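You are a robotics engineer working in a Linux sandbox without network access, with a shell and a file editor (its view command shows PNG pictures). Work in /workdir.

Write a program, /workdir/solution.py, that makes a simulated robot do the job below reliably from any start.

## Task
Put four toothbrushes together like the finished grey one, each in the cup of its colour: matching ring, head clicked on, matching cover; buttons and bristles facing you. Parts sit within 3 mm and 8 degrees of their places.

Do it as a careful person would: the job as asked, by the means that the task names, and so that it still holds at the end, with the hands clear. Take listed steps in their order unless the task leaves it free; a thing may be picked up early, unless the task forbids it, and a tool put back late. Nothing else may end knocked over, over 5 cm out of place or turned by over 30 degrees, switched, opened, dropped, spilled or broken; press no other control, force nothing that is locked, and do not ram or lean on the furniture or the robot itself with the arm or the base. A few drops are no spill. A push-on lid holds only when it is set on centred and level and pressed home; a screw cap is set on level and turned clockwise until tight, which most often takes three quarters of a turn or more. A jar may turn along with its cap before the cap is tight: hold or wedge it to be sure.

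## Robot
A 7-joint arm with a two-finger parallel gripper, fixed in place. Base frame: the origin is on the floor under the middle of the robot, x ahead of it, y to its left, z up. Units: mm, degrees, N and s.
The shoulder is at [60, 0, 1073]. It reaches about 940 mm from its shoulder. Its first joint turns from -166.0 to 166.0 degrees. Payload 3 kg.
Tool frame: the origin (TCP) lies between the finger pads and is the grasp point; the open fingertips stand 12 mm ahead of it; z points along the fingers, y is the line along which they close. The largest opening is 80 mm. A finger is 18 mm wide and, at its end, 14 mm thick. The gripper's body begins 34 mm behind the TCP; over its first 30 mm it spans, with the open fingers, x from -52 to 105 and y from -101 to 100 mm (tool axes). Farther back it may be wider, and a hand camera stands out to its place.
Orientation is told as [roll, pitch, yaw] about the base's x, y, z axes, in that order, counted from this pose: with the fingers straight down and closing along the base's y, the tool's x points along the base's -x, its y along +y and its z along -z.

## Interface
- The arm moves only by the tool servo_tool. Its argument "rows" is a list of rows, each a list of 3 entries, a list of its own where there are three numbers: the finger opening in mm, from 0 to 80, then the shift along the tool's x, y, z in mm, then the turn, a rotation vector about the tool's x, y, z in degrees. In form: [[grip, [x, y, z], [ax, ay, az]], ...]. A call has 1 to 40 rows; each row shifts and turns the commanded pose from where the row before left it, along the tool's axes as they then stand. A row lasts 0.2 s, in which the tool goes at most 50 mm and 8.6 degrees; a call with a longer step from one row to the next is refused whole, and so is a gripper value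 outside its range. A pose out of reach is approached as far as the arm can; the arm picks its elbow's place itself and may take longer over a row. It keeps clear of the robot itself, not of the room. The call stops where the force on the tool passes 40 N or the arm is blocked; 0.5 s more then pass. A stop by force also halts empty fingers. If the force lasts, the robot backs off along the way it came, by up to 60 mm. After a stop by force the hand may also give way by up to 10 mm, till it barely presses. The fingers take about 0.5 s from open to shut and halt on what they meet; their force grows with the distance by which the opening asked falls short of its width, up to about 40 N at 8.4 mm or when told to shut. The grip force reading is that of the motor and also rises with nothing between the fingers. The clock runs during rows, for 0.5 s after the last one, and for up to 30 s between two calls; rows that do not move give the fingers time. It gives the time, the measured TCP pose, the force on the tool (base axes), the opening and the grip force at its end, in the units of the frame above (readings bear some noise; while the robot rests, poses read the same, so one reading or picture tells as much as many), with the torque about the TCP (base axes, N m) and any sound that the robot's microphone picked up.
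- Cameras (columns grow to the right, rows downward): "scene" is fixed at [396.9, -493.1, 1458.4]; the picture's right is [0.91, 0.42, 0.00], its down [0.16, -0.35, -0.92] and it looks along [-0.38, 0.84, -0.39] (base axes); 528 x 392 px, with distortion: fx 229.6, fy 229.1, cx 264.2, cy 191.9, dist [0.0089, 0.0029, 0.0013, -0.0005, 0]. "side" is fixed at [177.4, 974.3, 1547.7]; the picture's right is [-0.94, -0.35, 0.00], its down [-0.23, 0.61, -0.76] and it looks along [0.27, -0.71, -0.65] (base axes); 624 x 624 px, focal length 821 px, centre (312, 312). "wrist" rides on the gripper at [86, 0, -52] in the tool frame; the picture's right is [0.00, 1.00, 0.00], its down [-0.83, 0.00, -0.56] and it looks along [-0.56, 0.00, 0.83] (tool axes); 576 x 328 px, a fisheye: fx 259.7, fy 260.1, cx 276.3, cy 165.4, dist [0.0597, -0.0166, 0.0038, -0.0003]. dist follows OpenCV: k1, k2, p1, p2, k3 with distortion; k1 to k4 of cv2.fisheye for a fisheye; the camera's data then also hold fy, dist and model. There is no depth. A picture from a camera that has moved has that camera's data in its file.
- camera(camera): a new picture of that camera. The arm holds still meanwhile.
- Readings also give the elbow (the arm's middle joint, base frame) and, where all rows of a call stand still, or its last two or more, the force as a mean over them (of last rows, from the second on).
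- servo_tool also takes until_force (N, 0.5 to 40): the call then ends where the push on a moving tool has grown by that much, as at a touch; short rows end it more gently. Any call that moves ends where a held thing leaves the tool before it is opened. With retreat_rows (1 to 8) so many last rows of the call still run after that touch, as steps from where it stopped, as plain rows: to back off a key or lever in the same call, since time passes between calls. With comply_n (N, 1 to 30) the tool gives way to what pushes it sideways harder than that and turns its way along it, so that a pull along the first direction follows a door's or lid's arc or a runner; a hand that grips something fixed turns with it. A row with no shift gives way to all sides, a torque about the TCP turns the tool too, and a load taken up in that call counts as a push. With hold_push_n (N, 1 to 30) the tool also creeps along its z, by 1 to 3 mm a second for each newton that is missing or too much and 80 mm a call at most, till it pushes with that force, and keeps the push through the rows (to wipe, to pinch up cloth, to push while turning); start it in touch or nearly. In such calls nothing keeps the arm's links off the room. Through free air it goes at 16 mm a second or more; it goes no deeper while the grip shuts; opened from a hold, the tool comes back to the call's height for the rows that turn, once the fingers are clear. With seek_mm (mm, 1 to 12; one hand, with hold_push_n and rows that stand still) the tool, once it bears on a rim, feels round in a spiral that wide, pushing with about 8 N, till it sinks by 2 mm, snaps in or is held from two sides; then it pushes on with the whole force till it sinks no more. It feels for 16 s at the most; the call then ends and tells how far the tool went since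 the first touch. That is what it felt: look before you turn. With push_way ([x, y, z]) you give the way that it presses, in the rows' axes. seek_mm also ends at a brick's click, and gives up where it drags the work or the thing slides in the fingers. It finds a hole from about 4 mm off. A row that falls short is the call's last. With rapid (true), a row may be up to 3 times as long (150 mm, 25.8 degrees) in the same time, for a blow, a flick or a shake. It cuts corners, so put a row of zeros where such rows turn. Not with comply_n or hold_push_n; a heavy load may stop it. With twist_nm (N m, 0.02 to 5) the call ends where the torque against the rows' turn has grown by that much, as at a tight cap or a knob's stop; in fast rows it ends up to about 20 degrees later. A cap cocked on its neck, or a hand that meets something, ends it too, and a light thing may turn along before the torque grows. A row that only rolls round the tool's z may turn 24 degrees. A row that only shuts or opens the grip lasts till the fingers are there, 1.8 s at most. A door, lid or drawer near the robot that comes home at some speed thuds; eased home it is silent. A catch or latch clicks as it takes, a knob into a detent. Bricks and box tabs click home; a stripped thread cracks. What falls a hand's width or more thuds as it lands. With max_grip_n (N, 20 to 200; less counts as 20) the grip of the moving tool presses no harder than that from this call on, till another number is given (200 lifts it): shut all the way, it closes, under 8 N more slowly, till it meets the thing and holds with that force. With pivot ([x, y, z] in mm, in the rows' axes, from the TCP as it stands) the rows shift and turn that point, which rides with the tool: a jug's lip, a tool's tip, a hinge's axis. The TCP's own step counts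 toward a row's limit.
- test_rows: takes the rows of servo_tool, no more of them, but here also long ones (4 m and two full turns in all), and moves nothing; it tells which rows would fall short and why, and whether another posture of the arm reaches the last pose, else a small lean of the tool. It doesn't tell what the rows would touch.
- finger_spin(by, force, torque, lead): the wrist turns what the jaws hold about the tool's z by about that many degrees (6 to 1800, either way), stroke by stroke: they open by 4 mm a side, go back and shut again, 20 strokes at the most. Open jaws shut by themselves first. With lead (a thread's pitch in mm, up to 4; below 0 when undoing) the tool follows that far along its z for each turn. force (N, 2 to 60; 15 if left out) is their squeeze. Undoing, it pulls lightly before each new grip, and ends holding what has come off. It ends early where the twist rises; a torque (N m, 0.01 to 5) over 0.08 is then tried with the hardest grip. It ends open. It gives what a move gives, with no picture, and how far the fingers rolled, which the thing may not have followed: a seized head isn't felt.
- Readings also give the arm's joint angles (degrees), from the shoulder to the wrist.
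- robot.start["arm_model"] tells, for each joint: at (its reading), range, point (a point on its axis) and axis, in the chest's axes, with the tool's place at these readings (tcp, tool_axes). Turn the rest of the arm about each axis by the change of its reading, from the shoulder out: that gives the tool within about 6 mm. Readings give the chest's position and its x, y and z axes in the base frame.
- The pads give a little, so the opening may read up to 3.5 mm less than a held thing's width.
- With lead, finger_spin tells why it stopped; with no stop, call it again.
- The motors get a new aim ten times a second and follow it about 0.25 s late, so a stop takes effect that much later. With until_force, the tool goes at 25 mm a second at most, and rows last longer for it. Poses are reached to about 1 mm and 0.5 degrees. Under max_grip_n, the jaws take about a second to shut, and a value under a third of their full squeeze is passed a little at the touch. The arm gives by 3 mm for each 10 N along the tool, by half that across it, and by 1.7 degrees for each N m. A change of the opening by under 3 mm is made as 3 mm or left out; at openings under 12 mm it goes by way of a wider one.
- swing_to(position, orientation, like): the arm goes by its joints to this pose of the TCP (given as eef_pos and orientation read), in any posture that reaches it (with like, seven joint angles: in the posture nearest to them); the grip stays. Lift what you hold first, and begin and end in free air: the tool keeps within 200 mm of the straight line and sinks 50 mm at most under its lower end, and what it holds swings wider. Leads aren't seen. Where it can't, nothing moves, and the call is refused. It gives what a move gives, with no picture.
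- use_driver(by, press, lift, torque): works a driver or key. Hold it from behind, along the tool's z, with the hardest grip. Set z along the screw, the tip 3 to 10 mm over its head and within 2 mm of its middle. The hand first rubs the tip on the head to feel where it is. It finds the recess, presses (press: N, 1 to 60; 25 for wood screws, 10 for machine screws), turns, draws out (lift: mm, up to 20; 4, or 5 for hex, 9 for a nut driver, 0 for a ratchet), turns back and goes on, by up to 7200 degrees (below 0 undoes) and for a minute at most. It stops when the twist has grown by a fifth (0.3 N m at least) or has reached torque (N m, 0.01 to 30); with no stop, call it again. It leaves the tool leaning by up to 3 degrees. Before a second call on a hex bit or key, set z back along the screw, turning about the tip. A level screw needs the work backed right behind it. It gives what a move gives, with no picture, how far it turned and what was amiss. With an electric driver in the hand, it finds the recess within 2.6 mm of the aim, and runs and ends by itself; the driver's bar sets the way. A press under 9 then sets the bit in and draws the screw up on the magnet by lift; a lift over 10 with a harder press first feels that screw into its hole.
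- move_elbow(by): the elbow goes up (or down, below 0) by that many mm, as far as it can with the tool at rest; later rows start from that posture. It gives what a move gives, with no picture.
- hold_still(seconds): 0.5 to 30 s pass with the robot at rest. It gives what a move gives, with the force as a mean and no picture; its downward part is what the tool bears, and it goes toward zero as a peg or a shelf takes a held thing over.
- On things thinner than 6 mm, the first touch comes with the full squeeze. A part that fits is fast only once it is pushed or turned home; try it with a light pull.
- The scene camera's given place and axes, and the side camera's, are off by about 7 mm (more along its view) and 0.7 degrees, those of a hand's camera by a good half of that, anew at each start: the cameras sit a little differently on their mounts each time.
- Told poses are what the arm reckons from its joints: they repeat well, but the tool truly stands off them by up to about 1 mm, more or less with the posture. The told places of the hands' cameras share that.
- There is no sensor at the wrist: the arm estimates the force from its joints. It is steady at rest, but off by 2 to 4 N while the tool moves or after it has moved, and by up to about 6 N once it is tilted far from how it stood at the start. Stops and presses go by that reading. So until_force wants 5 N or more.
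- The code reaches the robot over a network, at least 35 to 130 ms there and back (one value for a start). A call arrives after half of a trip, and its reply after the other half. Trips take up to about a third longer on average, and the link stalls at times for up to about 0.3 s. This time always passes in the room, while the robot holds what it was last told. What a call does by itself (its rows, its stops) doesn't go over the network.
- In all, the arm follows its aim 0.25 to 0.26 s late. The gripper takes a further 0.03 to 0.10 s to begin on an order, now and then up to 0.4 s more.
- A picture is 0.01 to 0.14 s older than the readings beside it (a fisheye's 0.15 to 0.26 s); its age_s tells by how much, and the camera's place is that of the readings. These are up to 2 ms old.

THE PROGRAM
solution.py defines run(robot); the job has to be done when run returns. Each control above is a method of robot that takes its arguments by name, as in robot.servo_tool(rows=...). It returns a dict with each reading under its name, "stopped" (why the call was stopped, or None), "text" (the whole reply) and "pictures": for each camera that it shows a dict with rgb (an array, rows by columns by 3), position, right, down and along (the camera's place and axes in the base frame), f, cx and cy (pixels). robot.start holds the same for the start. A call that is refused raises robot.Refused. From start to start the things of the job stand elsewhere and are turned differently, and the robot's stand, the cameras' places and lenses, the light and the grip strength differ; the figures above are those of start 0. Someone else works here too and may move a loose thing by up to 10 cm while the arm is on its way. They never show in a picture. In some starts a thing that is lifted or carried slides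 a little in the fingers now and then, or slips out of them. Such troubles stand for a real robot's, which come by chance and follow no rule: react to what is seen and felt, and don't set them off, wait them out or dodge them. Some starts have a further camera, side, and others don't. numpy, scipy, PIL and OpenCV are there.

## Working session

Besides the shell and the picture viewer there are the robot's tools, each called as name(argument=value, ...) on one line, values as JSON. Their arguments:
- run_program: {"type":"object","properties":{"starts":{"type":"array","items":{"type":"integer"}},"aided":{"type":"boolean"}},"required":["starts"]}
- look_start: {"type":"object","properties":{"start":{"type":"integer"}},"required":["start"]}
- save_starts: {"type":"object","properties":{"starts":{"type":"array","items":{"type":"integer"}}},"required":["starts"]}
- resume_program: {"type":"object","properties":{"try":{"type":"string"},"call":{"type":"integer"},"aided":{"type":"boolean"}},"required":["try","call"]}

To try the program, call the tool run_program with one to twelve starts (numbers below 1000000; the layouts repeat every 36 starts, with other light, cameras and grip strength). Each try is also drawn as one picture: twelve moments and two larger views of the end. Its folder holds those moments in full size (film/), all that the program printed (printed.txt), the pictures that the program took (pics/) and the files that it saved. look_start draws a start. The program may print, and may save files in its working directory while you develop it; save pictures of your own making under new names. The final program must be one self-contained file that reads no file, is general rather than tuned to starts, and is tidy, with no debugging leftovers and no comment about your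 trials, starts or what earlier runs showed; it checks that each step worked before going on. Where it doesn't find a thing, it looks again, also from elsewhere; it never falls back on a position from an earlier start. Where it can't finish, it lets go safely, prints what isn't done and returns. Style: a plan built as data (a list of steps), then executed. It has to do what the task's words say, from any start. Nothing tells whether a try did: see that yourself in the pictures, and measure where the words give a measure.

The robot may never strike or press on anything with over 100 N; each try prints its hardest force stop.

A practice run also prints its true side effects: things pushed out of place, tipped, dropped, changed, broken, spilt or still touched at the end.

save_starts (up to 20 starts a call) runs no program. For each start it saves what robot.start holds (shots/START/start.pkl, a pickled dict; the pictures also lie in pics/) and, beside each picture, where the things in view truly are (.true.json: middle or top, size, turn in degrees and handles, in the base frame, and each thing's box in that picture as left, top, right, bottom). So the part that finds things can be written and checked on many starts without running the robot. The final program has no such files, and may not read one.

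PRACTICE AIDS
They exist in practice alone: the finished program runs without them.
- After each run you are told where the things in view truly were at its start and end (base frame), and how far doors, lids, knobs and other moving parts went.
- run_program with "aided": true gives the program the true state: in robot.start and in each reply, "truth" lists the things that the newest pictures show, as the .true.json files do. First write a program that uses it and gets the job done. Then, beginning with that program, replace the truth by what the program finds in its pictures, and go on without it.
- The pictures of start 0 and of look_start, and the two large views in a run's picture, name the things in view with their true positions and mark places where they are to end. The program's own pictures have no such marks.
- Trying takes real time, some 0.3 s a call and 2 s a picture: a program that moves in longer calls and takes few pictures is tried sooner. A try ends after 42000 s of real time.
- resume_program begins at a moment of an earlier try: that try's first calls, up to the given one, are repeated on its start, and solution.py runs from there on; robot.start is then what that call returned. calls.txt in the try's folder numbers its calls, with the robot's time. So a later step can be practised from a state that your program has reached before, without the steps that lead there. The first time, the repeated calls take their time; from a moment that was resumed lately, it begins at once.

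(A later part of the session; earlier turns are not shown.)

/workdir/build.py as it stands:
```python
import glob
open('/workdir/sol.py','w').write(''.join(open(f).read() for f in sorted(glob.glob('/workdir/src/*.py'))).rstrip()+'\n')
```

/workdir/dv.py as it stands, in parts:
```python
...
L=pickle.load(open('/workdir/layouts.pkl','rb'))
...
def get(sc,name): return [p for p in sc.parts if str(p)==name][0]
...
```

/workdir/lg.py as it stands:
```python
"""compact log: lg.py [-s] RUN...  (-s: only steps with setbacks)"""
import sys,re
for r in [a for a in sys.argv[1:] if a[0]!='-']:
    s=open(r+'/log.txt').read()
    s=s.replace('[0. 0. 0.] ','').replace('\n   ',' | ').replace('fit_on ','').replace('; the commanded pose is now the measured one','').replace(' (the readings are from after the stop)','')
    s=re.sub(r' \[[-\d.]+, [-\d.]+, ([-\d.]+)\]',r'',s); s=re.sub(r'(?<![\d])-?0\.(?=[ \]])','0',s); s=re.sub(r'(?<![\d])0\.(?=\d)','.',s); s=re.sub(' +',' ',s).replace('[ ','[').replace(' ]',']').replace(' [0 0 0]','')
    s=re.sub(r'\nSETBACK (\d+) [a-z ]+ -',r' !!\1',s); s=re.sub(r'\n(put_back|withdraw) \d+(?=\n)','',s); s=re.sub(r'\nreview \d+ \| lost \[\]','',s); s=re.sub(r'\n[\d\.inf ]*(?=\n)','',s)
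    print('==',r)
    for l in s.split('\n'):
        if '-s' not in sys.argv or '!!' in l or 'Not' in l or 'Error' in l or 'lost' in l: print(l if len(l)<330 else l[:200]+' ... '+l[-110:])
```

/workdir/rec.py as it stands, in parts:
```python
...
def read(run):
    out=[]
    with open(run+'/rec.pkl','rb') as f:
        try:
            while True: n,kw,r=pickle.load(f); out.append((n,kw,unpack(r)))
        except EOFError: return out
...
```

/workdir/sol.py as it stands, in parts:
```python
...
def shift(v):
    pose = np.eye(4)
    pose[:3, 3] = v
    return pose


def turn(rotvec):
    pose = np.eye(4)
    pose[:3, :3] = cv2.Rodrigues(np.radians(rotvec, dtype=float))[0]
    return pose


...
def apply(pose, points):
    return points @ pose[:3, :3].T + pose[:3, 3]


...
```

run_program(starts=[4,41,42,43,10,47,12,49,14,15,16,17], aided=true)

```text
start 4: the program ran to its end; ended at 816 s after 408 calls; force stops 0; side effects: none; picture: runs/023_start4/film.png
truly, at the start (base frame, mm): toothbrush handle middle [440.0, 543.0, 950.0], turned -45.0 degrees; marker ring middle [468.0, 245.0, 864.0], turned 11.0 degrees; bristle cover middle [302.0, 398.0, 874.0], turned 153.0 degrees; toothbrush handle middle [401.0, 583.0, 950.0], turned -45.0 degrees; marker ring middle [394.0, 324.0, 864.0], turned -79.0 degrees; bristle cover middle [580.0, 425.0, 874.0], turned 136.0 degrees; toothbrush handle middle [362.0, 623.0, 950.0], turned -45.0 degrees; marker ring middle [320.0, 471.0, 872.0], turned -92.0 degrees; bristle cover middle [439.0, 309.0, 874.0], turned 103.0 degrees; toothbrush handle middle [480.0, 503.0, 950.0], turned -45.0 degrees; marker ring middle [223.0, 492.0, 864.0], turned 161.0 degrees; bristle cover middle [290.0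, 629.0, 869.0], turned -155.0 degrees; brush head middle [323.0, 584.0, 910.0], turned -45.0 degrees; brush head middle [362.0, 544.0, 910.0], turned -45.0 degrees; brush head middle [402.0, 505.0, 910.0], turned -45.0 degrees; brush head middle [441.0, 465.0, 910.0], turned -45.0 degrees
truly, at the end (base frame, mm): toothbrush handle middle [491.0, 385.0, 958.0], turned -46.0 degrees; marker ring middle [491.0, 385.0, 1015.0], turned 40.0 degrees; bristle cover middle [488.0, 383.0, 1092.0], turned 135.0 degrees; toothbrush handle middle [527.0, 350.0, 958.0], turned -45.0 degrees; marker ring middle [526.0, 351.0, 1015.0], turned -139.0 degrees; bristle cover middle [524.0, 348.0, 1092.0], turned -45.0 degrees; toothbrush handle middle [562.0, 314.0, 958.0], turned -45.0 degrees; marker ring middle [561.0, 315.0, 1015.0], turned -62.0 degrees; bristle cover middle [558.0, 312.0, 1092.0], turned 135.0 degrees; toothbrush handle middle [597.0, 280.0, 958.0], turned -45.0 degrees; marker ring middle [597.0, 280.0, 1015.0], turned -168.0 degrees; bristle cover middle [595.0, 276.0, 1092.0], turned 135.0 degrees; brush head middle [489.0, 383.0, 1062.0], turned -45.0 degrees; brush head middle [525.0, 348.0, 1062.0], turned -45.0 degrees; brush head middle [560.0, 313.0, 1062.0], turned -45.0 degrees; brush head middle [595.0, 278.0, 1062.0], turned -45.0 degrees

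start 41: the program ran to its end; ended at 759 s after 385 calls; force stops 0; side effects: none; picture: runs/023_start41/film.png
truly, at the start (base frame, mm): toothbrush handle middle [552.0, 440.0, 950.0], turned -43.0 degrees; marker ring middle [462.0, 400.0, 872.0], turned 12.0 degrees; bristle cover middle [401.0, 443.0, 882.0], turned 32.0 degrees; toothbrush handle middle [511.0, 478.0, 950.0], turned -43.0 degrees; marker ring middle [397.0, 388.0, 872.0], turned -25.0 degrees; bristle cover middle [358.0, 330.0, 874.0], turned -66.0 degrees; toothbrush handle middle [470.0, 517.0, 950.0], turned -43.0 degrees; marker ring middle [519.0, 239.0, 864.0], turned -75.0 degrees; bristle cover middle [433.0, 351.0, 882.0], turned -33.0 degrees; toothbrush handle middle [593.0, 402.0, 950.0], turned -43.0 degrees; marker ring middle [562.0, 189.0, 864.0], turned 180.0 degrees; bristle cover middle [674.0, 328.0, 874.0], turned 169.0 degrees; brush head middle [433.0, 477.0, 910.0], turned -43.0 degrees; brush head middle [474.0, 439.0, 910.0], turned -43.0 degrees; brush head middle [515.0, 400.0, 910.0], turned -43.0 degrees; brush head middle [556.0, 362.0, 910.0], turned -43.0 degrees
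truly, at the end (base frame, mm): toothbrush handle middle [597.0, 279.0, 958.0], turned -45.0 degrees; marker ring middle [597.0, 279.0, 1015.0], turned -123.0 degrees; bristle cover middle [594.0, 276.0, 1092.0], turned 135.0 degrees; toothbrush handle middle [632.0, 244.0, 958.0], turned -45.0 degrees; marker ring middle [633.0, 245.0, 1015.0], turned -114.0 degrees; bristle cover middle [630.0, 241.0, 1092.0], turned -45.0 degrees; toothbrush handle middle [668.0, 209.0, 958.0], turned -45.0 degrees; marker ring middle [669.0, 209.0, 1015.0], turned -47.0 degrees; bristle cover middle [665.0, 207.0, 1092.0], turned -45.0 degrees; toothbrush handle middle [703.0, 173.0, 958.0], turned -45.0 degrees; marker ring middle [703.0, 174.0, 1015.0], turned -135.0 degrees; bristle cover middle [700.0, 171.0, 1092.0], turned 135.0 degrees; brush head middle [595.0, 277.0, 1062.0], turned -45.0 degrees; brush head middle [630.0, 242.0, 1062.0], turned -45.0 degrees; brush head middle [666.0, 207.0, 1062.0], turned -45.0 degrees; brush head middle [701.0, 172.0, 1062.0], turned -45.0 degrees

start 42: the program ran to its end; ended at 718 s after 373 calls; force stops 0; side effects: none; picture: runs/023_start42/film.png
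truly, at the start (base frame, mm): toothbrush handle middle [609.0, 506.0, 950.0], turned -45.0 degrees; marker ring middle [445.0, 385.0, 864.0], turned -85.0 degrees; bristle cover middle [605.0, 312.0, 874.0], turned 148.0 degrees; toothbrush handle middle [569.0, 545.0, 950.0], turned -45.0 degrees; marker ring middle [716.0, 417.0, 864.0], turned 54.0 degrees; bristle cover middle [461.0, 441.0, 882.0], turned -14.0 degrees; toothbrush handle middle [529.0, 585.0, 950.0], turned -45.0 degrees; marker ring middle [582.0, 273.0, 864.0], turned 66.0 degrees; bristle cover middle [653.0, 221.0, 874.0], turned 138.0 degrees; toothbrush handle middle [648.0, 466.0, 950.0], turned -45.0 degrees; marker ring middle [498.0, 350.0, 864.0], turned -2.0 degrees; bristle cover middle [394.0, 455.0, 874.0], turned -65.0 degrees; brush head middle [491.0, 546.0, 910.0], turned -45.0 degrees; brush head middle [530.0, 507.0, 910.0], turned -45.0 degrees; brush head middle [570.0, 467.0, 910.0], turned -45.0 degrees; brush head middle [610.0, 428.0, 910.0], turned -45.0 degrees
truly, at the end (base frame, mm): toothbrush handle middle [667.0, 351.0, 958.0], turned -45.0 degrees; marker ring middle [668.0, 350.0, 1015.0], turned -40.0 degrees; bristle cover middle [665.0, 347.0, 1092.0], turned 135.0 degrees; toothbrush handle middle [703.0, 314.0, 958.0], turned -45.0 degrees; marker ring middle [704.0, 314.0, 1015.0], turned -36.0 degrees; bristle cover middle [699.0, 312.0, 1092.0], turned 135.0 degrees; toothbrush handle middle [738.0, 279.0, 958.0], turned -45.0 degrees; marker ring middle [739.0, 280.0, 1015.0], turned 29.0 degrees; bristle cover middle [736.0, 276.0, 1092.0], turned 135.0 degrees; toothbrush handle middle [774.0, 245.0, 958.0], turned -45.0 degrees; marker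 ring middle [775.0, 245.0, 1015.0], turned 134.0 degrees; bristle cover middle [772.0, 242.0, 1092.0], turned 135.0 degrees; brush head middle [666.0, 349.0, 1062.0], turned -45.0 degrees; brush head middle [701.0, 313.0, 1062.0], turned -45.0 degrees; brush head middle [736.0, 277.0, 1062.0], turned -45.0 degrees; brush head middle [773.0, 243.0, 1062.0], turned -45.0 degrees

start 43: the program ran to its end; ended at 849 s after 441 calls; force stops 0; side effects: none; picture: runs/023_start43/film.png
truly, at the start (base frame, mm): toothbrush handle middle [502.0, 627.0, 950.0], turned -42.0 degrees; marker ring middle [298.0, 539.0, 864.0], turned 84.0 degrees; bristle cover middle [404.0, 436.0, 874.0], turned -38.0 degrees; toothbrush handle middle [460.0, 664.0, 950.0], turned -42.0 degrees; marker ring middle [486.0, 419.0, 864.0], turned 4.0 degrees; bristle cover middle [428.0, 473.0, 882.0], turned 136.0 degrees; toothbrush handle middle [418.0, 702.0, 950.0], turned -42.0 degrees; marker ring middle [455.0, 377.0, 864.0], turned 105.0 degrees; bristle cover middle [370.0, 459.0, 874.0], turned 51.0 degrees; toothbrush handle middle [543.0, 590.0, 950.0], turned -42.0 degrees; marker ring middle [325.0, 507.0, 864.0], turned 115.0 degrees; bristle cover middle [595.0, 545.0, 874.0], turned 12.0 degrees; brush head middle [382.0, 661.0, 910.0], turned -42.0 degrees; brush head middle [424.0, 624.0, 910.0], turned -42.0 degrees; brush head middle [465.0, 586.0, 910.0], turned -42.0 degrees; brush head middle [507.0, 549.0, 910.0], turned -42.0 degrees
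truly, at the end (base frame, mm): toothbrush handle middle [562.0, 456.0, 958.0], turned -46.0 degrees; marker ring middle [561.0, 456.0, 1015.0], turned 127.0 degrees; bristle cover middle [559.0, 453.0, 1092.0], turned -45.0 degrees; toothbrush handle middle [597.0, 421.0, 958.0], turned -45.0 degrees; marker ring middle [597.0, 421.0, 1015.0], turned 76.0 degrees; bristle cover middle [594.0, 418.0, 1092.0], turned 135.0 degrees; toothbrush handle middle [633.0, 386.0, 958.0], turned -46.0 degrees; marker ring middle [632.0, 386.0, 1015.0], turned 136.0 degrees; bristle cover middle [630.0, 383.0, 1092.0], turned -45.0 degrees; toothbrush handle middle [668.0, 349.0, 958.0], turned -45.0 degrees; marker ring middle [668.0, 349.0, 1015.0], turned 123.0 degrees; bristle cover middle [665.0, 347.0, 1092.0], turned -45.0 degrees; brush head middle [560.0, 454.0, 1062.0], turned -45.0 degrees; brush head middle [595.0, 419.0, 1062.0], turned -45.0 degrees; brush head middle [631.0, 384.0, 1062.0], turned -45.0 degrees; brush head middle [666.0, 348.0, 1062.0], turned -45.0 degrees

start 10: the program ran to its end; ended at 673 s after 351 calls; force stops 0; side effects: none; picture: runs/023_start10/film.png
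truly, at the start (base frame, mm): toothbrush handle middle [503.0, 541.0, 950.0], turned -45.0 degrees; marker ring middle [681.0, 405.0, 864.0], turned 20.0 degrees; bristle cover middle [400.0, 436.0, 882.0], turned 134.0 degrees; toothbrush handle middle [463.0, 581.0, 950.0], turned -45.0 degrees; marker ring middle [426.0, 325.0, 864.0], turned 30.0 degrees; bristle cover middle [359.0, 526.0, 882.0], turned 50.0 degrees; toothbrush handle middle [424.0, 620.0, 950.0], turned -45.0 degrees; marker ring middle [456.0, 438.0, 872.0], turned -166.0 degrees; bristle cover middle [495.0, 421.0, 882.0], turned 30.0 degrees; toothbrush handle middle [542.0, 501.0, 950.0], turned -45.0 degrees; marker ring middle [268.0, 496.0, 864.0], turned 116.0 degrees; bristle cover middle [483.0, 320.0, 874.0], turned 41.0 degrees; brush head middle [385.0, 582.0, 910.0], turned -45.0 degrees; brush head middle [425.0, 542.0, 910.0], turned -45.0 degrees; brush head middle [464.0, 502.0, 910.0], turned -45.0 degrees; brush head middle [504.0, 463.0, 910.0], turned -45.0 degrees
truly, at the end (base frame, mm): toothbrush handle middle [562.0, 385.0, 958.0], turned -45.0 degrees; marker ring middle [562.0, 386.0, 1015.0], turned 169.0 degrees; bristle cover middle [559.0, 382.0, 1092.0], turned 135.0 degrees; toothbrush handle middle [597.0, 350.0, 958.0], turned -45.0 degrees; marker ring middle [597.0, 349.0, 1015.0], turned 73.0 degrees; bristle cover middle [594.0, 347.0, 1092.0], turned 135.0 degrees; toothbrush handle middle [633.0, 314.0, 958.0], turned -45.0 degrees; marker ring middle [633.0, 315.0, 1015.0], turned 133.0 degrees; bristle cover middle [630.0, 312.0, 1092.0], turned -45.0 degrees; toothbrush handle middle [668.0, 279.0, 958.0], turned -45.0 degrees; marker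 ring middle [668.0, 279.0, 1015.0], turned 168.0 degrees; bristle cover middle [665.0, 276.0, 1092.0], turned 135.0 degrees; brush head middle [560.0, 383.0, 1062.0], turned -45.0 degrees; brush head middle [595.0, 348.0, 1062.0], turned -45.0 degrees; brush head middle [631.0, 312.0, 1062.0], turned -45.0 degrees; brush head middle [666.0, 277.0, 1062.0], turned -45.0 degrees

start 47: the program ran to its end; ended at 1224 s after 666 calls; force stops 0; side effects: none; picture: runs/023_start47/film.png
truly, at the start (base frame, mm): toothbrush handle middle [467.0, 506.0, 950.0], turned -45.0 degrees; marker ring middle [361.0, 477.0, 872.0], turned 161.0 degrees; bristle cover middle [347.0, 357.0, 878.0], turned -84.0 degrees; toothbrush handle middle [428.0, 545.0, 950.0], turned -45.0 degrees; marker ring middle [317.0, 402.0, 869.0], turned -26.0 degrees; bristle cover middle [316.0, 513.0, 882.0], turned -45.0 degrees; toothbrush handle middle [388.0, 585.0, 950.0], turned -45.0 degrees; marker ring middle [455.0, 238.0, 864.0], turned 85.0 degrees; bristle cover middle [431.0, 318.0, 870.0], turned -150.0 degrees; toothbrush handle middle [507.0, 466.0, 950.0], turned -45.0 degrees; marker ring middle [407.0, 423.0, 872.0], turned -108.0 degrees; bristle cover middle [570.0, 422.0, 874.0], turned -15.0 degrees; brush head middle [350.0, 546.0, 910.0], turned -45.0 degrees; brush head middle [389.0, 507.0, 910.0], turned -45.0 degrees; brush head middle [429.0, 467.0, 910.0], turned -45.0 degrees; brush head middle [468.0, 427.0, 910.0], turned -45.0 degrees
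truly, at the end (base frame, mm): toothbrush handle middle [526.0, 349.0, 958.0], turned -44.0 degrees; marker ring middle [526.0, 350.0, 1015.0], turned 42.0 degrees; bristle cover middle [523.0, 347.0, 1092.0], turned -45.0 degrees; toothbrush handle middle [562.0, 314.0, 958.0], turned -44.0 degrees; marker ring middle [562.0, 315.0, 1015.0], turned 140.0 degrees; bristle cover middle [559.0, 312.0, 1092.0], turned -45.0 degrees; toothbrush handle middle [597.0, 279.0, 958.0], turned -45.0 degrees; marker ring middle [597.0, 279.0, 1015.0], turned 111.0 degrees; bristle cover middle [772.0, 383.0, 874.0], turned 174.0 degrees; toothbrush handle middle [632.0, 244.0, 958.0], turned -44.0 degrees; marker ring middle [632.0, 244.0, 1015.0], turned 116.0 degrees; bristle cover middle [630.0, 241.0, 1092.0], turned -45.0 degrees; brush head middle [524.0, 348.0, 1062.0], turned -45.0 degrees; brush head middle [560.0, 312.0, 1062.0], turned -45.0 degrees; brush head middle [595.0, 277.0, 1062.0], turned -45.0 degrees; brush head middle [631.0, 242.0, 1062.0], turned -45.0 degrees

start 12: the program ran to its end; ended at 1017 s after 570 calls; force stops 0; side effects: tb cover pink on the floor; picture: runs/023_start12/film.png
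truly, at the start (base frame, mm): toothbrush handle middle [432.0, 470.0, 950.0], turned -45.0 degrees; marker ring middle [586.0, 368.0, 864.0], turned 72.0 degrees; bristle cover middle [247.0, 366.0, 874.0], turned -176.0 degrees; toothbrush handle middle [392.0, 510.0, 950.0], turned -45.0 degrees; marker ring middle [462.0, 226.0, 864.0], turned -107.0 degrees; bristle cover middle [397.0, 238.0, 874.0], turned -47.0 degrees; toothbrush handle middle [353.0, 550.0, 950.0], turned -45.0 degrees; marker ring middle [534.0, 382.0, 864.0], turned 38.0 degrees; bristle cover middle [355.0, 407.0, 882.0], turned 19.0 degrees; toothbrush handle middle [471.0, 431.0, 950.0], turned -45.0 degrees; marker ring middle [322.0, 367.0, 872.0], turned 76.0 degrees; bristle cover middle [205.0, 431.0, 874.0], turned 103.0 degrees; brush head middle [314.0, 511.0, 910.0], turned -45.0 degrees; brush head middle [354.0, 471.0, 910.0], turned -45.0 degrees; brush head middle [393.0, 432.0, 910.0], turned -45.0 degrees; brush head middle [433.0, 392.0, 910.0], turned -45.0 degrees
truly, at the end (base frame, mm): toothbrush handle middle [491.0, 314.0, 958.0], turned -45.0 degrees; marker ring middle [491.0, 315.0, 1015.0], turned 81.0 degrees; bristle cover middle [488.0, 311.0, 1092.0], turned 135.0 degrees; toothbrush handle middle [527.0, 280.0, 958.0], turned -45.0 degrees; marker ring middle [527.0, 280.0, 1015.0], turned -74.0 degrees; bristle cover middle [309.0, 399.0, 10.0], turned -165.0 degrees; toothbrush handle middle [562.0, 244.0, 958.0], turned -45.0 degrees; marker ring middle [562.0, 245.0, 1015.0], turned 10.0 degrees; bristle cover middle [560.0, 241.0, 1092.0], turned -45.0 degrees; toothbrush handle middle [597.0, 209.0, 958.0], turned -45.0 degrees; marker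 ring middle [597.0, 209.0, 1015.0], turned 92.0 degrees; bristle cover middle [594.0, 206.0, 1092.0], turned -45.0 degrees; brush head middle [489.0, 312.0, 1062.0], turned -45.0 degrees; brush head middle [525.0, 278.0, 1062.0], turned -45.0 degrees; brush head middle [561.0, 243.0, 1062.0], turned -45.0 degrees; brush head middle [595.0, 207.0, 1062.0], turned -44.0 degrees

start 49: the program ran to its end; ended at 1319 s after 707 calls; force stops 0; side effects: none; picture: runs/023_start49/film.png
truly, at the start (base frame, mm): toothbrush handle middle [504.0, 485.0, 950.0], turned -44.0 degrees; marker ring middle [380.0, 377.0, 872.0], turned -179.0 degrees; bristle cover middle [441.0, 333.0, 882.0], turned 27.0 degrees; toothbrush handle middle [463.0, 524.0, 950.0], turned -44.0 degrees; marker ring middle [302.0, 400.0, 864.0], turned 128.0 degrees; bristle cover middle [405.0, 299.0, 874.0], turned -42.0 degrees; toothbrush handle middle [423.0, 562.0, 950.0], turned -44.0 degrees; marker ring middle [545.0, 383.0, 864.0], turned -47.0 degrees; bristle cover middle [468.0, 278.0, 874.0], turned 17.0 degrees; toothbrush handle middle [544.0, 446.0, 950.0], turned -44.0 degrees; marker ring middle [543.0, 222.0, 864.0], turned 156.0 degrees; bristle cover middle [623.0, 365.0, 874.0], turned 129.0 degrees; brush head middle [385.0, 523.0, 910.0], turned -44.0 degrees; brush head middle [426.0, 484.0, 910.0], turned -44.0 degrees; brush head middle [466.0, 445.0, 910.0], turned -44.0 degrees; brush head middle [507.0, 407.0, 910.0], turned -44.0 degrees
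truly, at the end (base frame, mm): toothbrush handle middle [563.0, 315.0, 958.0], turned -45.0 degrees; marker ring middle [563.0, 315.0, 1015.0], turned -180.0 degrees; bristle cover middle [560.0, 312.0, 1092.0], turned 135.0 degrees; toothbrush handle middle [597.0, 279.0, 958.0], turned -45.0 degrees; marker ring middle [598.0, 279.0, 1015.0], turned 82.0 degrees; bristle cover middle [594.0, 276.0, 1092.0], turned -45.0 degrees; toothbrush handle middle [633.0, 244.0, 958.0], turned -46.0 degrees; marker ring middle [634.0, 245.0, 1015.0], turned 131.0 degrees; bristle cover middle [630.0, 242.0, 1092.0], turned 135.0 degrees; toothbrush handle middle [669.0, 209.0, 958.0], turned -44.0 degrees; marker ring middle [669.0, 209.0, 1015.0], turned 100.0 degrees; bristle cover middle [351.0, 443.0, 878.0], turned 180.0 degrees; brush head middle [561.0, 313.0, 1062.0], turned -44.0 degrees; brush head middle [595.0, 277.0, 1062.0], turned -45.0 degrees; brush head middle [631.0, 243.0, 1062.0], turned -45.0 degrees; brush head middle [667.0, 207.0, 1062.0], turned -45.0 degrees

start 14: the program ran to its end; ended at 1046 s after 608 calls; force stops 0; side effects: none; picture: runs/023_start14/film.png
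truly, at the start (base frame, mm): toothbrush handle middle [573.0, 541.0, 950.0], turned -45.0 degrees; marker ring middle [388.0, 570.0, 864.0], turned -120.0 degrees; bristle cover middle [720.0, 429.0, 874.0], turned -156.0 degrees; toothbrush handle middle [534.0, 581.0, 950.0], turned -45.0 degrees; marker ring middle [555.0, 317.0, 864.0], turned 157.0 degrees; bristle cover middle [532.0, 444.0, 882.0], turned -65.0 degrees; toothbrush handle middle [494.0, 620.0, 950.0], turned -45.0 degrees; marker ring middle [424.0, 453.0, 872.0], turned -16.0 degrees; bristle cover middle [600.0, 310.0, 874.0], turned 138.0 degrees; toothbrush handle middle [613.0, 501.0, 950.0], turned -45.0 degrees; marker ring middle [323.0, 501.0, 864.0], turned -69.0 degrees; bristle cover middle [782.0, 389.0, 874.0], turned 165.0 degrees; brush head middle [456.0, 582.0, 910.0], turned -45.0 degrees; brush head middle [495.0, 542.0, 910.0], turned -45.0 degrees; brush head middle [535.0, 502.0, 910.0], turned -45.0 degrees; brush head middle [575.0, 463.0, 910.0], turned -45.0 degrees
truly, at the end (base frame, mm): toothbrush handle middle [632.0, 386.0, 958.0], turned -45.0 degrees; marker ring middle [633.0, 386.0, 1015.0], turned -145.0 degrees; bristle cover middle [631.0, 383.0, 1092.0], turned -45.0 degrees; toothbrush handle middle [668.0, 350.0, 958.0], turned -44.0 degrees; marker ring middle [668.0, 351.0, 1015.0], turned -129.0 degrees; bristle cover middle [665.0, 347.0, 1092.0], turned -45.0 degrees; toothbrush handle middle [703.0, 314.0, 958.0], turned -45.0 degrees; marker ring middle [703.0, 314.0, 1015.0], turned 44.0 degrees; bristle cover middle [700.0, 311.0, 1092.0], turned 135.0 degrees; toothbrush handle middle [739.0, 279.0, 958.0], turned -45.0 degrees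; marker ring middle [738.0, 279.0, 1015.0], turned -42.0 degrees; bristle cover middle [782.0, 389.0, 874.0], turned 165.0 degrees; brush head middle [631.0, 384.0, 1062.0], turned -44.0 degrees; brush head middle [666.0, 349.0, 1062.0], turned -45.0 degrees; brush head middle [701.0, 313.0, 1062.0], turned -45.0 degrees; brush head middle [737.0, 277.0, 1062.0], turned -45.0 degrees

start 15: the program ran to its end; ended at 1348 s after 739 calls; force stops 0; side effects: none; picture: runs/023_start15/film.png
truly, at the start (base frame, mm): toothbrush handle middle [585.0, 548.0, 950.0], turned -44.0 degrees; marker ring middle [613.0, 240.0, 864.0], turned -113.0 degrees; bristle cover middle [690.0, 435.0, 874.0], turned -141.0 degrees; toothbrush handle middle [545.0, 587.0, 950.0], turned -44.0 degrees; marker ring middle [395.0, 441.0, 864.0], turned -23.0 degrees; bristle cover middle [487.0, 498.0, 882.0], turned -50.0 degrees; toothbrush handle middle [505.0, 626.0, 950.0], turned -44.0 degrees; marker ring middle [416.0, 579.0, 870.0], turned 79.0 degrees; bristle cover middle [579.0, 301.0, 874.0], turned -97.0 degrees; toothbrush handle middle [626.0, 510.0, 950.0], turned -44.0 degrees; marker ring middle [528.0, 321.0, 864.0], turned 126.0 degrees; bristle cover middle [390.0, 531.0, 882.0], turned 161.0 degrees; brush head middle [467.0, 587.0, 910.0], turned -44.0 degrees; brush head middle [507.0, 548.0, 910.0], turned -44.0 degrees; brush head middle [548.0, 509.0, 910.0], turned -44.0 degrees; brush head middle [588.0, 470.0, 910.0], turned -44.0 degrees
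truly, at the end (base frame, mm): toothbrush handle middle [632.0, 385.0, 958.0], turned -45.0 degrees; marker ring middle [633.0, 386.0, 1015.0], turned -82.0 degrees; bristle cover middle [507.0, 429.0, 882.0], turned -120.0 degrees; toothbrush handle middle [668.0, 350.0, 958.0], turned -45.0 degrees; marker ring middle [668.0, 350.0, 1015.0], turned 7.0 degrees; bristle cover middle [665.0, 347.0, 1092.0], turned -45.0 degrees; toothbrush handle middle [703.0, 315.0, 958.0], turned -46.0 degrees; marker ring middle [703.0, 316.0, 1015.0], turned 140.0 degrees; bristle cover middle [701.0, 312.0, 1092.0], turned 135.0 degrees; toothbrush handle middle [738.0, 279.0, 958.0], turned -45.0 degrees; marker ring middle [738.0, 280.0, 1015.0], turned -168.0 degrees; bristle cover middle [735.0, 277.0, 1092.0], turned -45.0 degrees; brush head middle [666.0, 348.0, 1062.0], turned -45.0 degrees; brush head middle [701.0, 313.0, 1062.0], turned -45.0 degrees; brush head middle [594.0, 430.0, 879.0], turned -20.0 degrees; brush head middle [737.0, 277.0, 1062.0], turned -45.0 degrees

start 16: the program ran to its end; ended at 758 s after 399 calls; force stops 0; side effects: none; picture: runs/023_start16/film.png
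truly, at the start (base frame, mm): toothbrush handle middle [467.0, 576.0, 950.0], turned -45.0 degrees; marker ring middle [332.0, 496.0, 872.0], turned 85.0 degrees; bristle cover middle [429.0, 390.0, 874.0], turned 29.0 degrees; toothbrush handle middle [428.0, 616.0, 950.0], turned -45.0 degrees; marker ring middle [388.0, 456.0, 872.0], turned 128.0 degrees; bristle cover middle [344.0, 419.0, 874.0], turned -33.0 degrees; toothbrush handle middle [388.0, 655.0, 950.0], turned -45.0 degrees; marker ring middle [463.0, 351.0, 864.0], turned -47.0 degrees; bristle cover middle [312.0, 634.0, 874.0], turned 27.0 degrees; toothbrush handle middle [507.0, 537.0, 950.0], turned -45.0 degrees; marker ring middle [270.0, 594.0, 864.0], turned 36.0 degrees; bristle cover middle [351.0, 547.0, 882.0], turned -5.0 degrees; brush head middle [350.0, 617.0, 910.0], turned -45.0 degrees; brush head middle [389.0, 577.0, 910.0], turned -45.0 degrees; brush head middle [429.0, 538.0, 910.0], turned -45.0 degrees; brush head middle [468.0, 498.0, 910.0], turned -45.0 degrees
truly, at the end (base frame, mm): toothbrush handle middle [527.0, 421.0, 958.0], turned -44.0 degrees; marker ring middle [527.0, 420.0, 1015.0], turned 85.0 degrees; bristle cover middle [524.0, 418.0, 1092.0], turned 135.0 degrees; toothbrush handle middle [562.0, 385.0, 958.0], turned -49.0 degrees; marker ring middle [562.0, 385.0, 1015.0], turned 127.0 degrees; bristle cover middle [559.0, 383.0, 1092.0], turned -45.0 degrees; toothbrush handle middle [597.0, 350.0, 958.0], turned -45.0 degrees; marker ring middle [597.0, 350.0, 1015.0], turned 59.0 degrees; bristle cover middle [595.0, 346.0, 1092.0], turned -45.0 degrees; toothbrush handle middle [632.0, 315.0, 958.0], turned -45.0 degrees; marker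 ring middle [632.0, 315.0, 1015.0], turned -32.0 degrees; bristle cover middle [630.0, 312.0, 1092.0], turned -45.0 degrees; brush head middle [525.0, 419.0, 1062.0], turned -45.0 degrees; brush head middle [560.0, 383.0, 1062.0], turned -45.0 degrees; brush head middle [596.0, 348.0, 1062.0], turned -44.0 degrees; brush head middle [631.0, 313.0, 1062.0], turned -45.0 degrees

start 17: the program ran to its end; ended at 786 s after 383 calls; force stops 0; side effects: none; picture: runs/023_start17/film.png
truly, at the start (base frame, mm): toothbrush handle middle [503.0, 400.0, 950.0], turned -45.0 degrees; marker ring middle [406.0, 325.0, 872.0], turned 59.0 degrees; bristle cover middle [346.0, 275.0, 869.0], turned 37.0 degrees; toothbrush handle middle [463.0, 439.0, 950.0], turned -45.0 degrees; marker ring middle [392.0, 238.0, 864.0], turned -87.0 degrees; bristle cover middle [681.0, 262.0, 874.0], turned 79.0 degrees; toothbrush handle middle [423.0, 479.0, 950.0], turned -45.0 degrees; marker ring middle [641.0, 295.0, 864.0], turned -103.0 degrees; bristle cover middle [604.0, 321.0, 874.0], turned -121.0 degrees; toothbrush handle middle [542.0, 360.0, 950.0], turned -45.0 degrees; marker ring middle [469.0, 287.0, 872.0], turned 78.0 degrees; bristle cover middle [444.0, 179.0, 874.0], turned 147.0 degrees; brush head middle [385.0, 440.0, 910.0], turned -45.0 degrees; brush head middle [424.0, 401.0, 910.0], turned -45.0 degrees; brush head middle [464.0, 361.0, 910.0], turned -45.0 degrees; brush head middle [504.0, 322.0, 910.0], turned -45.0 degrees
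truly, at the end (base frame, mm): toothbrush handle middle [562.0, 244.0, 958.0], turned -45.0 degrees; marker ring middle [563.0, 245.0, 1015.0], turned -46.0 degrees; bristle cover middle [559.0, 241.0, 1092.0], turned -45.0 degrees; toothbrush handle middle [597.0, 208.0, 958.0], turned -45.0 degrees; marker ring middle [598.0, 208.0, 1015.0], turned -160.0 degrees; bristle cover middle [594.0, 205.0, 1092.0], turned -44.0 degrees; toothbrush handle middle [632.0, 174.0, 958.0], turned -45.0 degrees; marker ring middle [633.0, 173.0, 1015.0], turned -148.0 degrees; bristle cover middle [630.0, 170.0, 1092.0], turned 135.0 degrees; toothbrush handle middle [668.0, 139.0, 958.0], turned -45.0 degrees; marker ring middle [668.0, 138.0, 1015.0], turned -12.0 degrees; bristle cover middle [665.0, 135.0, 1092.0], turned 135.0 degrees; brush head middle [560.0, 242.0, 1062.0], turned -45.0 degrees; brush head middle [595.0, 206.0, 1062.0], turned -45.0 degrees; brush head middle [631.0, 172.0, 1062.0], turned -45.0 degrees; brush head middle [666.0, 137.0, 1062.0], turned -45.0 degrees
```

```bash
cd /workdir && cp -r src bak/src023 && python lg.py -s runs/023* | grep -v "lost \[\]" | cut -c1-260 | uniq | head -70
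```

```text
== runs/023_start10
== runs/023_start12
pink cover pink 305 | grasp 9 16 [(43, 10), (45, 10)] | w 17.6 !!314 the arm fell short (stopped in row 8: the held thing left the tool)
Not done: the pink brush lacks its cover.
== runs/023_start14
teal ring teal 221 | grasp 16 15 [(140, 10), (-10, 10)] | w 18.1 !!232 the arm fell short (stopped in row 15: the held thing left the tool)
Not done: the blue brush lacks its cover.
== runs/023_start15
white head yellow 229 | grasp 6 68 [(46, 0), (45, 0)] | w 12.0 !!241 the arm fell short (stopped in row 6: the held thing left the tool)
white head pink 329 | grasp 6 68 [(46, 0), (45, 0)] | w 12.0 !!339 the arm fell short (stopped in row 7: the held thing left the tool)
yellow cover yellow 391 | grasp 10 16 [(82, 10), (-45, 10)] | w 20.6 !!400 the arm fell short (stopped in row 8: the held thing left the tool)
put_back 400 !!402 it slipped out of the fingers
Not done: the teal brush lacks its head, cover.
== runs/023_start16
teal handle teal 149 | grasp 23 116 [(135, 40), (135, 40)] | w 24.6 !!159 the arm fell short (stopped in row 6: the held thing left the tool)
== runs/023_start17
== runs/023_start4
== runs/023_start41
yellow cover yellow 277 !!282 it is not where it was
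review 282 | lost ['yellow cover']
== runs/023_start42
== runs/023_start43
set_aside blue cover 161 | grasp 14 23 [(102, 0), (90, 0)] | w 17.7 !!170 the arm fell short (stopped in row 5: the held thing left the tool)
pink cover pink 367 | grasp 8 16 [(45, 0), (45, 0)] | w 17.7 !!376 the arm fell short (stopped in row 5: the held thing left the tool)
== runs/023_start47
yellow cover yellow 354 !!354 there is no room to grasp it
set_aside yellow cover 383 !!393 it is not where it was
set_aside yellow cover 422 | grasp 68 16 [(120, 0), (150, 0)] | w 17.3 !!446 it is not where it was
review 446 | lost ['yellow cover']
Not done: the yellow brush lacks its cover.
== runs/023_start49
blue cover blue 222 | grasp 8 16 [(60, 0), (45, 0)] | w 17.6 !!231 the arm fell short (stopped in row 6: the held thing left the tool)
set_aside blue cover 261 | grasp 91 14 [(53, 10), (210, 50)] | w 17.6 | grasp 70 16 [(31, 0), (150, 0)] | w 17.6 !!305 it is not where it was
review 305 | lost ['blue cover']
teal ring teal 334 | grasp 8 14 [(60, 0), (90, 0)] !!342 something is in the way of the fingers
blue cover blue 566 | grasp 6 16 [(90, 0), (-45, 0)] | w 20.6 !!577 the arm fell short (stopped in row 9: the held thing left the tool)
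set_aside blue cover 607 | grasp 91 13 [(46, 20), (150, 40)] | w 20.6 !!620 the arm fell short (stopped in row 20: the held thing left the tool)
put_back 620 !!622 it slipped out of the fingers
blue cover blue 672 !!677 there is no room to grasp it
Not done: the blue brush lacks its cover.
```

```bash
cd /workdir && cat > t35.py <<'E'
from dv import *
for run in sys.argv[1:]:
    C=rec.read(run); s=int(run.split('start')[1]); H=[t for t in L[s%36] if 'handle' in t['name']][2]
    F=inv(shift(np.array(H['centre'])*(1,1,0)+860*Z)@turn(H['yaw']*Z)); uv=lambda p:apply(F,np.array(p,float)).round()
    for i,(n,kw,r) in enumerate(C):
        if 'left the tool' in str(r.get('stopped')):
            p=[c[2] for c in C[:i] if 'eef_pos' in c[2]][-1]
            before=[t for c in C[:i] if c[0]=='camera' for t in c[2].get('truth',[])]
            after=[t for c in C[i:i+30] if c[0]=='camera' for t in c[2].get('truth',[])]
            new={}
            for t in after:
                c=np.array(t.get('centre',t.get('middle')))
                if not any(b['name']==t['name'] and norm(c-b.get('centre',b.get('middle')))<2 for b in before): new[t['name'],tuple((c/8).round())]=(t['name'],uv(c),t['tilt'])
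            print(run[5:],i,'from',uv(p['eef_pos']),'to',uv(r['eef_pos']),'w',p['gripper_width'],r['gripper_width'],r['stopped'][11:18],'of',len(kw['rows']),r.get('heard'),list(new.values()))
E
python t35.py runs/023*
```

```text
023_start12 314 from [ 251. -189.   15.] to [ 251. -189.   65.] w 17.6 0.0 row 8:  of 8 thud [('bristle cover', array([  76., -138., -850.]), 90)]
023_start14 232 from [ -40. -111.   64.] to [118. -88. 161.] w 18.1 0.0 row 15: of 30 thud [('marker ring', array([ 105., -110.,   12.]), 0)]
023_start15 241 from [112. -52. 125.] to [197. -63. 224.] w 12.0 0.0 row 6:  of 15 None [('brush head', array([200., -79.,  19.]), 84)]
023_start15 339 from [ -1. -52.  76.] to [ -1. -52. 125.] w 12.0 0.0 row 7:  of 8 None []
023_start15 400 from [ 279. -182.   16.] to [ 279. -182.   66.] w 20.6 5.1 row 8:  of 8 None [('bristle cover', array([ 333., -159.,    9.]), 90)]
023_start16 159 from [111.   0. 124.] to [111.   1. 174.] w 24.4 3.6 row 6:  of 8 None []
023_start43 170 from [235.   2.  24.] to [234.   2.  66.] w 17.7 0.0 row 5:  of 8 None []
023_start43 376 from [ 159. -164.   25.] to [ 160. -164.   75.] w 17.7 0.0 row 5:  of 8 None [('bristle cover', array([ 162., -166.,   22.]), 0)]
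023_start49 231 from [  55. -137.   23.] to [  56. -137.   73.] w 17.6 0.0 row 6:  of 8 None []
023_start49 577 from [  56. -139.   72.] to [ 170. -122.  233.] w 20.6 0.0 row 9:  of 28 thud [('bristle cover', array([ 96., -41.,  22.]), 180)]
023_start49 620 from [ 96. -40.  73.] to [  30. -136.   74.] w 20.6 2.2 row 20: of 21 None [('bristle cover', array([  34., -102.,   18.]), 90)]
```

```bash
cd /workdir && python lg.py runs/023_start47 | grep "yellow cover\|yco\|lost" | cut -c1-220; python tl.py runs/023_start47 -c | grep cover | cut -c5-; echo; python lg.py runs/023_start49 | grep "blue cover\|bco\|lost" | cut -c1-200; python tl.py runs/023_start49 200 720 -c | grep cover | grep -v "109[0-9]\|114[0-9]"| cut -c5-
```

```text
bha:40 yha:23 bri:22 pha:23 yri:9 bhe:8 tha:23 pri:34@7 yhe:6 bco:32@3 tri:20 phe:6 yco:28@6 the:6 pco:6 tco:21@15 
set_aside yellow cover 164 | grasp 76 16 [(120, 10), (120, 10)] | w 17.6 | grasp 70 16 [(120, 0), (120, 0)] | w 17.6 | grasp 70 16 [(120, 0), (120, 0)] | w 17.6
yellow cover yellow 354 !!354 there is no room to grasp it
yco:22@0 the:6 pco:6 tco:22@3 
set_aside yellow cover 383 !!393 it is not where it was
yco:22@0 the:6 pco:6 tco:21@3 
set_aside yellow cover 422 | grasp 68 16 [(120, 0), (150, 0)] | w 17.3 !!446 it is not where it was
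review 446 | lost ['yellow cover']
the:6 pco:6 tco:21@2 yco:0 
yco:0 
yco:0 
yco:0 
review 635 | elbow 77 43 | lost []
  102 bristle cover [569. 422. 926.] {'yaw': -31.0, 'tilt': 3}
  104 bristle cover [371. 404. 934.] {'yaw': -45.0, 'tilt': 3}
  110 bristle cover [371. 406. 882.] {'yaw': -45.0, 'tilt': 0}
  176 bristle cover [431. 319. 920.] {'yaw': -149.0, 'tilt': 90}
  178 bristle cover [413. 363. 929.] {'yaw': -150.0, 'tilt': 90}
  184 bristle cover [413. 363. 878.] {'yaw': -150.0, 'tilt': 90}
  310 bristle cover [ 630.  241. 1142.] {'yaw': -45.0, 'tilt': 1}
  315 bristle cover [ 630.  241. 1092.] {'yaw': -45.0, 'tilt': 1}
  436 bristle cover [354. 439. 929.] {'yaw': -120.0, 'tilt': 90}
  442 bristle cover [357. 444. 926.] {'yaw': 60.0, 'tilt': 90}
  444 bristle cover [349. 435. 926.] {'yaw': -120.0, 'tilt': 90}
  446 bristle cover [350. 434. 932.] {'yaw': -120.0, 'tilt': 120}
  449 bristle cover [ 242.  482. 1155.] {'yaw': 135.0, 'tilt': 90}
  451 bristle cover [ 340.  384. 1154.] {'yaw': 135.0, 'tilt': 90}
  453 bristle cover [ 437.  288. 1155.] {'yaw': 135.0, 'tilt': 90}
  455 bristle cover [ 536.  190. 1156.] {'yaw': 135.0, 'tilt': 90}
  457 bristle cover [ 584.  304. 1154.] {'yaw': 170.0, 'tilt': 90}
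  459 bristle cover [ 488.  402. 1155.] {'yaw': 170.0, 'tilt': 90}
  461 bristle cover [ 488.  452. 1155.] {'yaw': 100.0, 'tilt': 90}
  463 bristle cover [ 389.  550. 1154.] {'yaw': 100.0, 'tilt': 90}
  465 bristle cover [ 449.  587. 1155.] {'yaw': 54.0, 'tilt': 90}
  467 bristle cover [ 569.  469. 1154.] {'yaw': 50.0, 'tilt': 90}
  469 bristle cover [ 517.  432. 1154.] {'yaw': -140.0, 'tilt': 90}
  471 bristle cover [ 604.  344. 1155.] {'yaw': -140.0, 'tilt': 90}
  473 bristle cover [ 610.  368. 1155.] {'yaw': -65.0, 'tilt': 90}
  475 bristle cover [772. 383. 874.] {'yaw': 174.0, 'tilt': 116}
  507 bristle cover [316. 512. 933.] {'yaw': -46.0, 'tilt': 0}
  509 bristle cover [ 560.  312. 1142.] {'yaw': -45.0, 'tilt': 0}
  514 bristle cover [ 559.  311. 1092.] {'yaw': -45.0, 'tilt': 0}
  526 bristle cover [347. 356. 928.] {'yaw': -84.0, 'tilt': 18}
  528 bristle cover [311. 465. 932.] {'yaw': -90.0, 'tilt': 1}
  534 bristle cover [312. 465. 882.] {'yaw': -90.0, 'tilt': 0}
  543 bristle cover [ 525.  348. 1143.] {'yaw': -45.0, 'tilt': 1}
  548 bristle cover [ 523.  347. 1092.] {'yaw': -45.0, 'tilt': 0}

bha:39 yha:23 bri:15 pha:23 yri:25 bhe:8 tha:23 pri:9 yhe:6 bco:21@3 tri:8 phe:6 yco:11 the:6 pco:10 tco:6 
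set_aside blue cover 92 | grasp 5 16 [(39, 0), (60, 0)] | w 17.6
blue cover blue 222 | grasp 8 16 [(60, 0), (45, 0)] | w 17.6 !!231 the arm fell short (stopped in row 6: the held thing left the tool)
bco:22@0 tri:8 phe:6 yco:11 the:6 pco:10 tco:6 
set_aside blue cover 261 | grasp 91 14 [(53, 10), (210, 50)] | w 17.6 | grasp 70 16 [(31, 0), (150, 0)] | w 17.6 !!305 it is not where it was
review 305 | lost ['blue cover']
tri:8 phe:6 yco:11 the:6 pco:10 tco:6 bco:0 
tri:8 phe:6 yco:11 the:6 pco:10 tco:6 bco:0 
bco:45@0 
set_aside blue cover 527 | elbow 72 46 | elbow 72 44 | grasp 94 23 [(72, 20), (150, 20)] | w 20.0 | grasp 30 16 [(150, 45), (90, 32)] | w 20.6 | hold .89 .46 [0 .1 -2.] [0 .2 0]
blue cover blue 566 | grasp 6 16 [(90, 0), (-45, 0)] | w 20.6 !!577 the arm fell short (stopped in row 9: the held thing left the tool)
bco:34@0 
set_aside blue cover 607 | grasp 91 13 [(46, 20), (150, 40)] | w 20.6 !!620 the arm fell short (stopped in row 20: the held thing left the tool)
bco:22@0 
set_aside blue cover 652 | grasp 7 17 [(53, 0), (90, 0)] | w 17.6 | hold .91 .57 [.1 0 -3.5] [0 .1 0]
blue cover blue 672 !!677 there is no room to grasp it
  273 bristle cover [334. 364. 925.] {'yaw': 143.0, 'tilt': 180}
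  275 bristle cover [352. 443. 934.] {'yaw': -60.0, 'tilt': 120}
  281 bristle cover [343. 438. 878.] {'yaw': -60.0, 'tilt': 90}
  293 bristle cover [343. 438. 928.] {'yaw': -59.0, 'tilt': 90}
  295 bristle cover [437. 394. 929.] {'yaw': 60.0, 'tilt': 90}
  301 bristle cover [441. 398. 925.] {'yaw': 60.0, 'tilt': 90}
  303 bristle cover [433. 389. 926.] {'yaw': -120.0, 'tilt': 90}
  305 bristle cover [426. 393. 930.] {'yaw': -119.0, 'tilt': 75}
  308 bristle cover [ 317.  406. 1154.] {'yaw': -43.0, 'tilt': 90}
  310 bristle cover [ 418.  307. 1155.] {'yaw': -44.0, 'tilt': 90}
  312 bristle cover [ 519.  212. 1155.] {'yaw': -44.0, 'tilt': 90}
  314 bristle cover [ 622.  115. 1154.] {'yaw': -43.0, 'tilt': 90}
  316 bristle cover [ 687.  262. 1155.] {'yaw': -8.0, 'tilt': 90}
  318 bristle cover [ 585.  359. 1155.] {'yaw': -9.0, 'tilt': 90}
  320 bristle cover [ 531.  361. 1155.] {'yaw': -78.0, 'tilt': 90}
  322 bristle cover [ 429.  460. 1154.] {'yaw': -79.0, 'tilt': 90}
  324 bristle cover [ 439.  511. 1155.] {'yaw': -129.0, 'tilt': 90}
  326 bristle cover [ 560.  394. 1154.] {'yaw': -129.0, 'tilt': 90}
  328 bristle cover [ 602.  441. 1154.] {'yaw': 41.0, 'tilt': 90}
  330 bristle cover [ 693.  353. 1154.] {'yaw': 41.0, 'tilt': 90}
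  332 bristle cover [ 622.  397. 1155.] {'yaw': 117.0, 'tilt': 90}
  334 bristle cover [ 485.  528. 1154.] {'yaw': 117.0, 'tilt': 90}
  337 bristle cover [385. 381. 919.] {'yaw': 40.0, 'tilt': 90}
  339 bristle cover [386. 374. 927.] {'yaw': -30.0, 'tilt': 90}
  374 bristle cover [426. 517. 877.] {'yaw': 113.0, 'tilt': 90}
  381 bristle cover [426. 517. 877.] {'yaw': 135.0, 'tilt': 90}
  401 bristle cover [426. 517. 877.] {'yaw': 126.0, 'tilt': 90}
  420 bristle cover [469. 278. 924.] {'yaw': 17.0, 'tilt': 0}
  426 bristle cover [ 631.  241. 1118.] {'yaw': 135.0, 'tilt': 0}
  474 bristle cover [405. 299. 925.] {'yaw': -42.0, 'tilt': 0}
  491 bristle cover [441. 334. 932.] {'yaw': 26.0, 'tilt': 0}
  491 bristle cover [426. 517. 877.] {'yaw': 97.0, 'tilt': 90}
  541 bristle cover [426. 517. 927.] {'yaw': -40.0, 'tilt': 90}
  543 bristle cover [351. 443. 926.] {'yaw': -7.0, 'tilt': 90}
  549 bristle cover [351. 443. 877.] {'yaw': -129.0, 'tilt': 90}
  561 bristle cover [350. 444. 927.] {'yaw': 30.0, 'tilt': 90}
  563 bristle cover [369. 426. 936.] {'yaw': 90.0, 'tilt': 13}
  569 bristle cover [368. 423. 882.] {'yaw': 90.0, 'tilt': 0}
  576 bristle cover [367. 423. 933.] {'yaw': 90.0, 'tilt': 0}
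  581 bristle cover [464. 466. 882.] {'yaw': 45.0, 'tilt': 180}
  619 bristle cover [464. 466. 933.] {'yaw': 46.0, 'tilt': 180}
  622 bristle cover [377. 465. 878.] {'yaw': 143.0, 'tilt': 90}
  667 bristle cover [377. 464. 929.] {'yaw': 142.0, 'tilt': 91}
  669 bristle cover [352. 442. 930.] {'yaw': -180.0, 'tilt': 91}
  675 bristle cover [351. 443. 878.] {'yaw': 180.0, 'tilt': 90}
```

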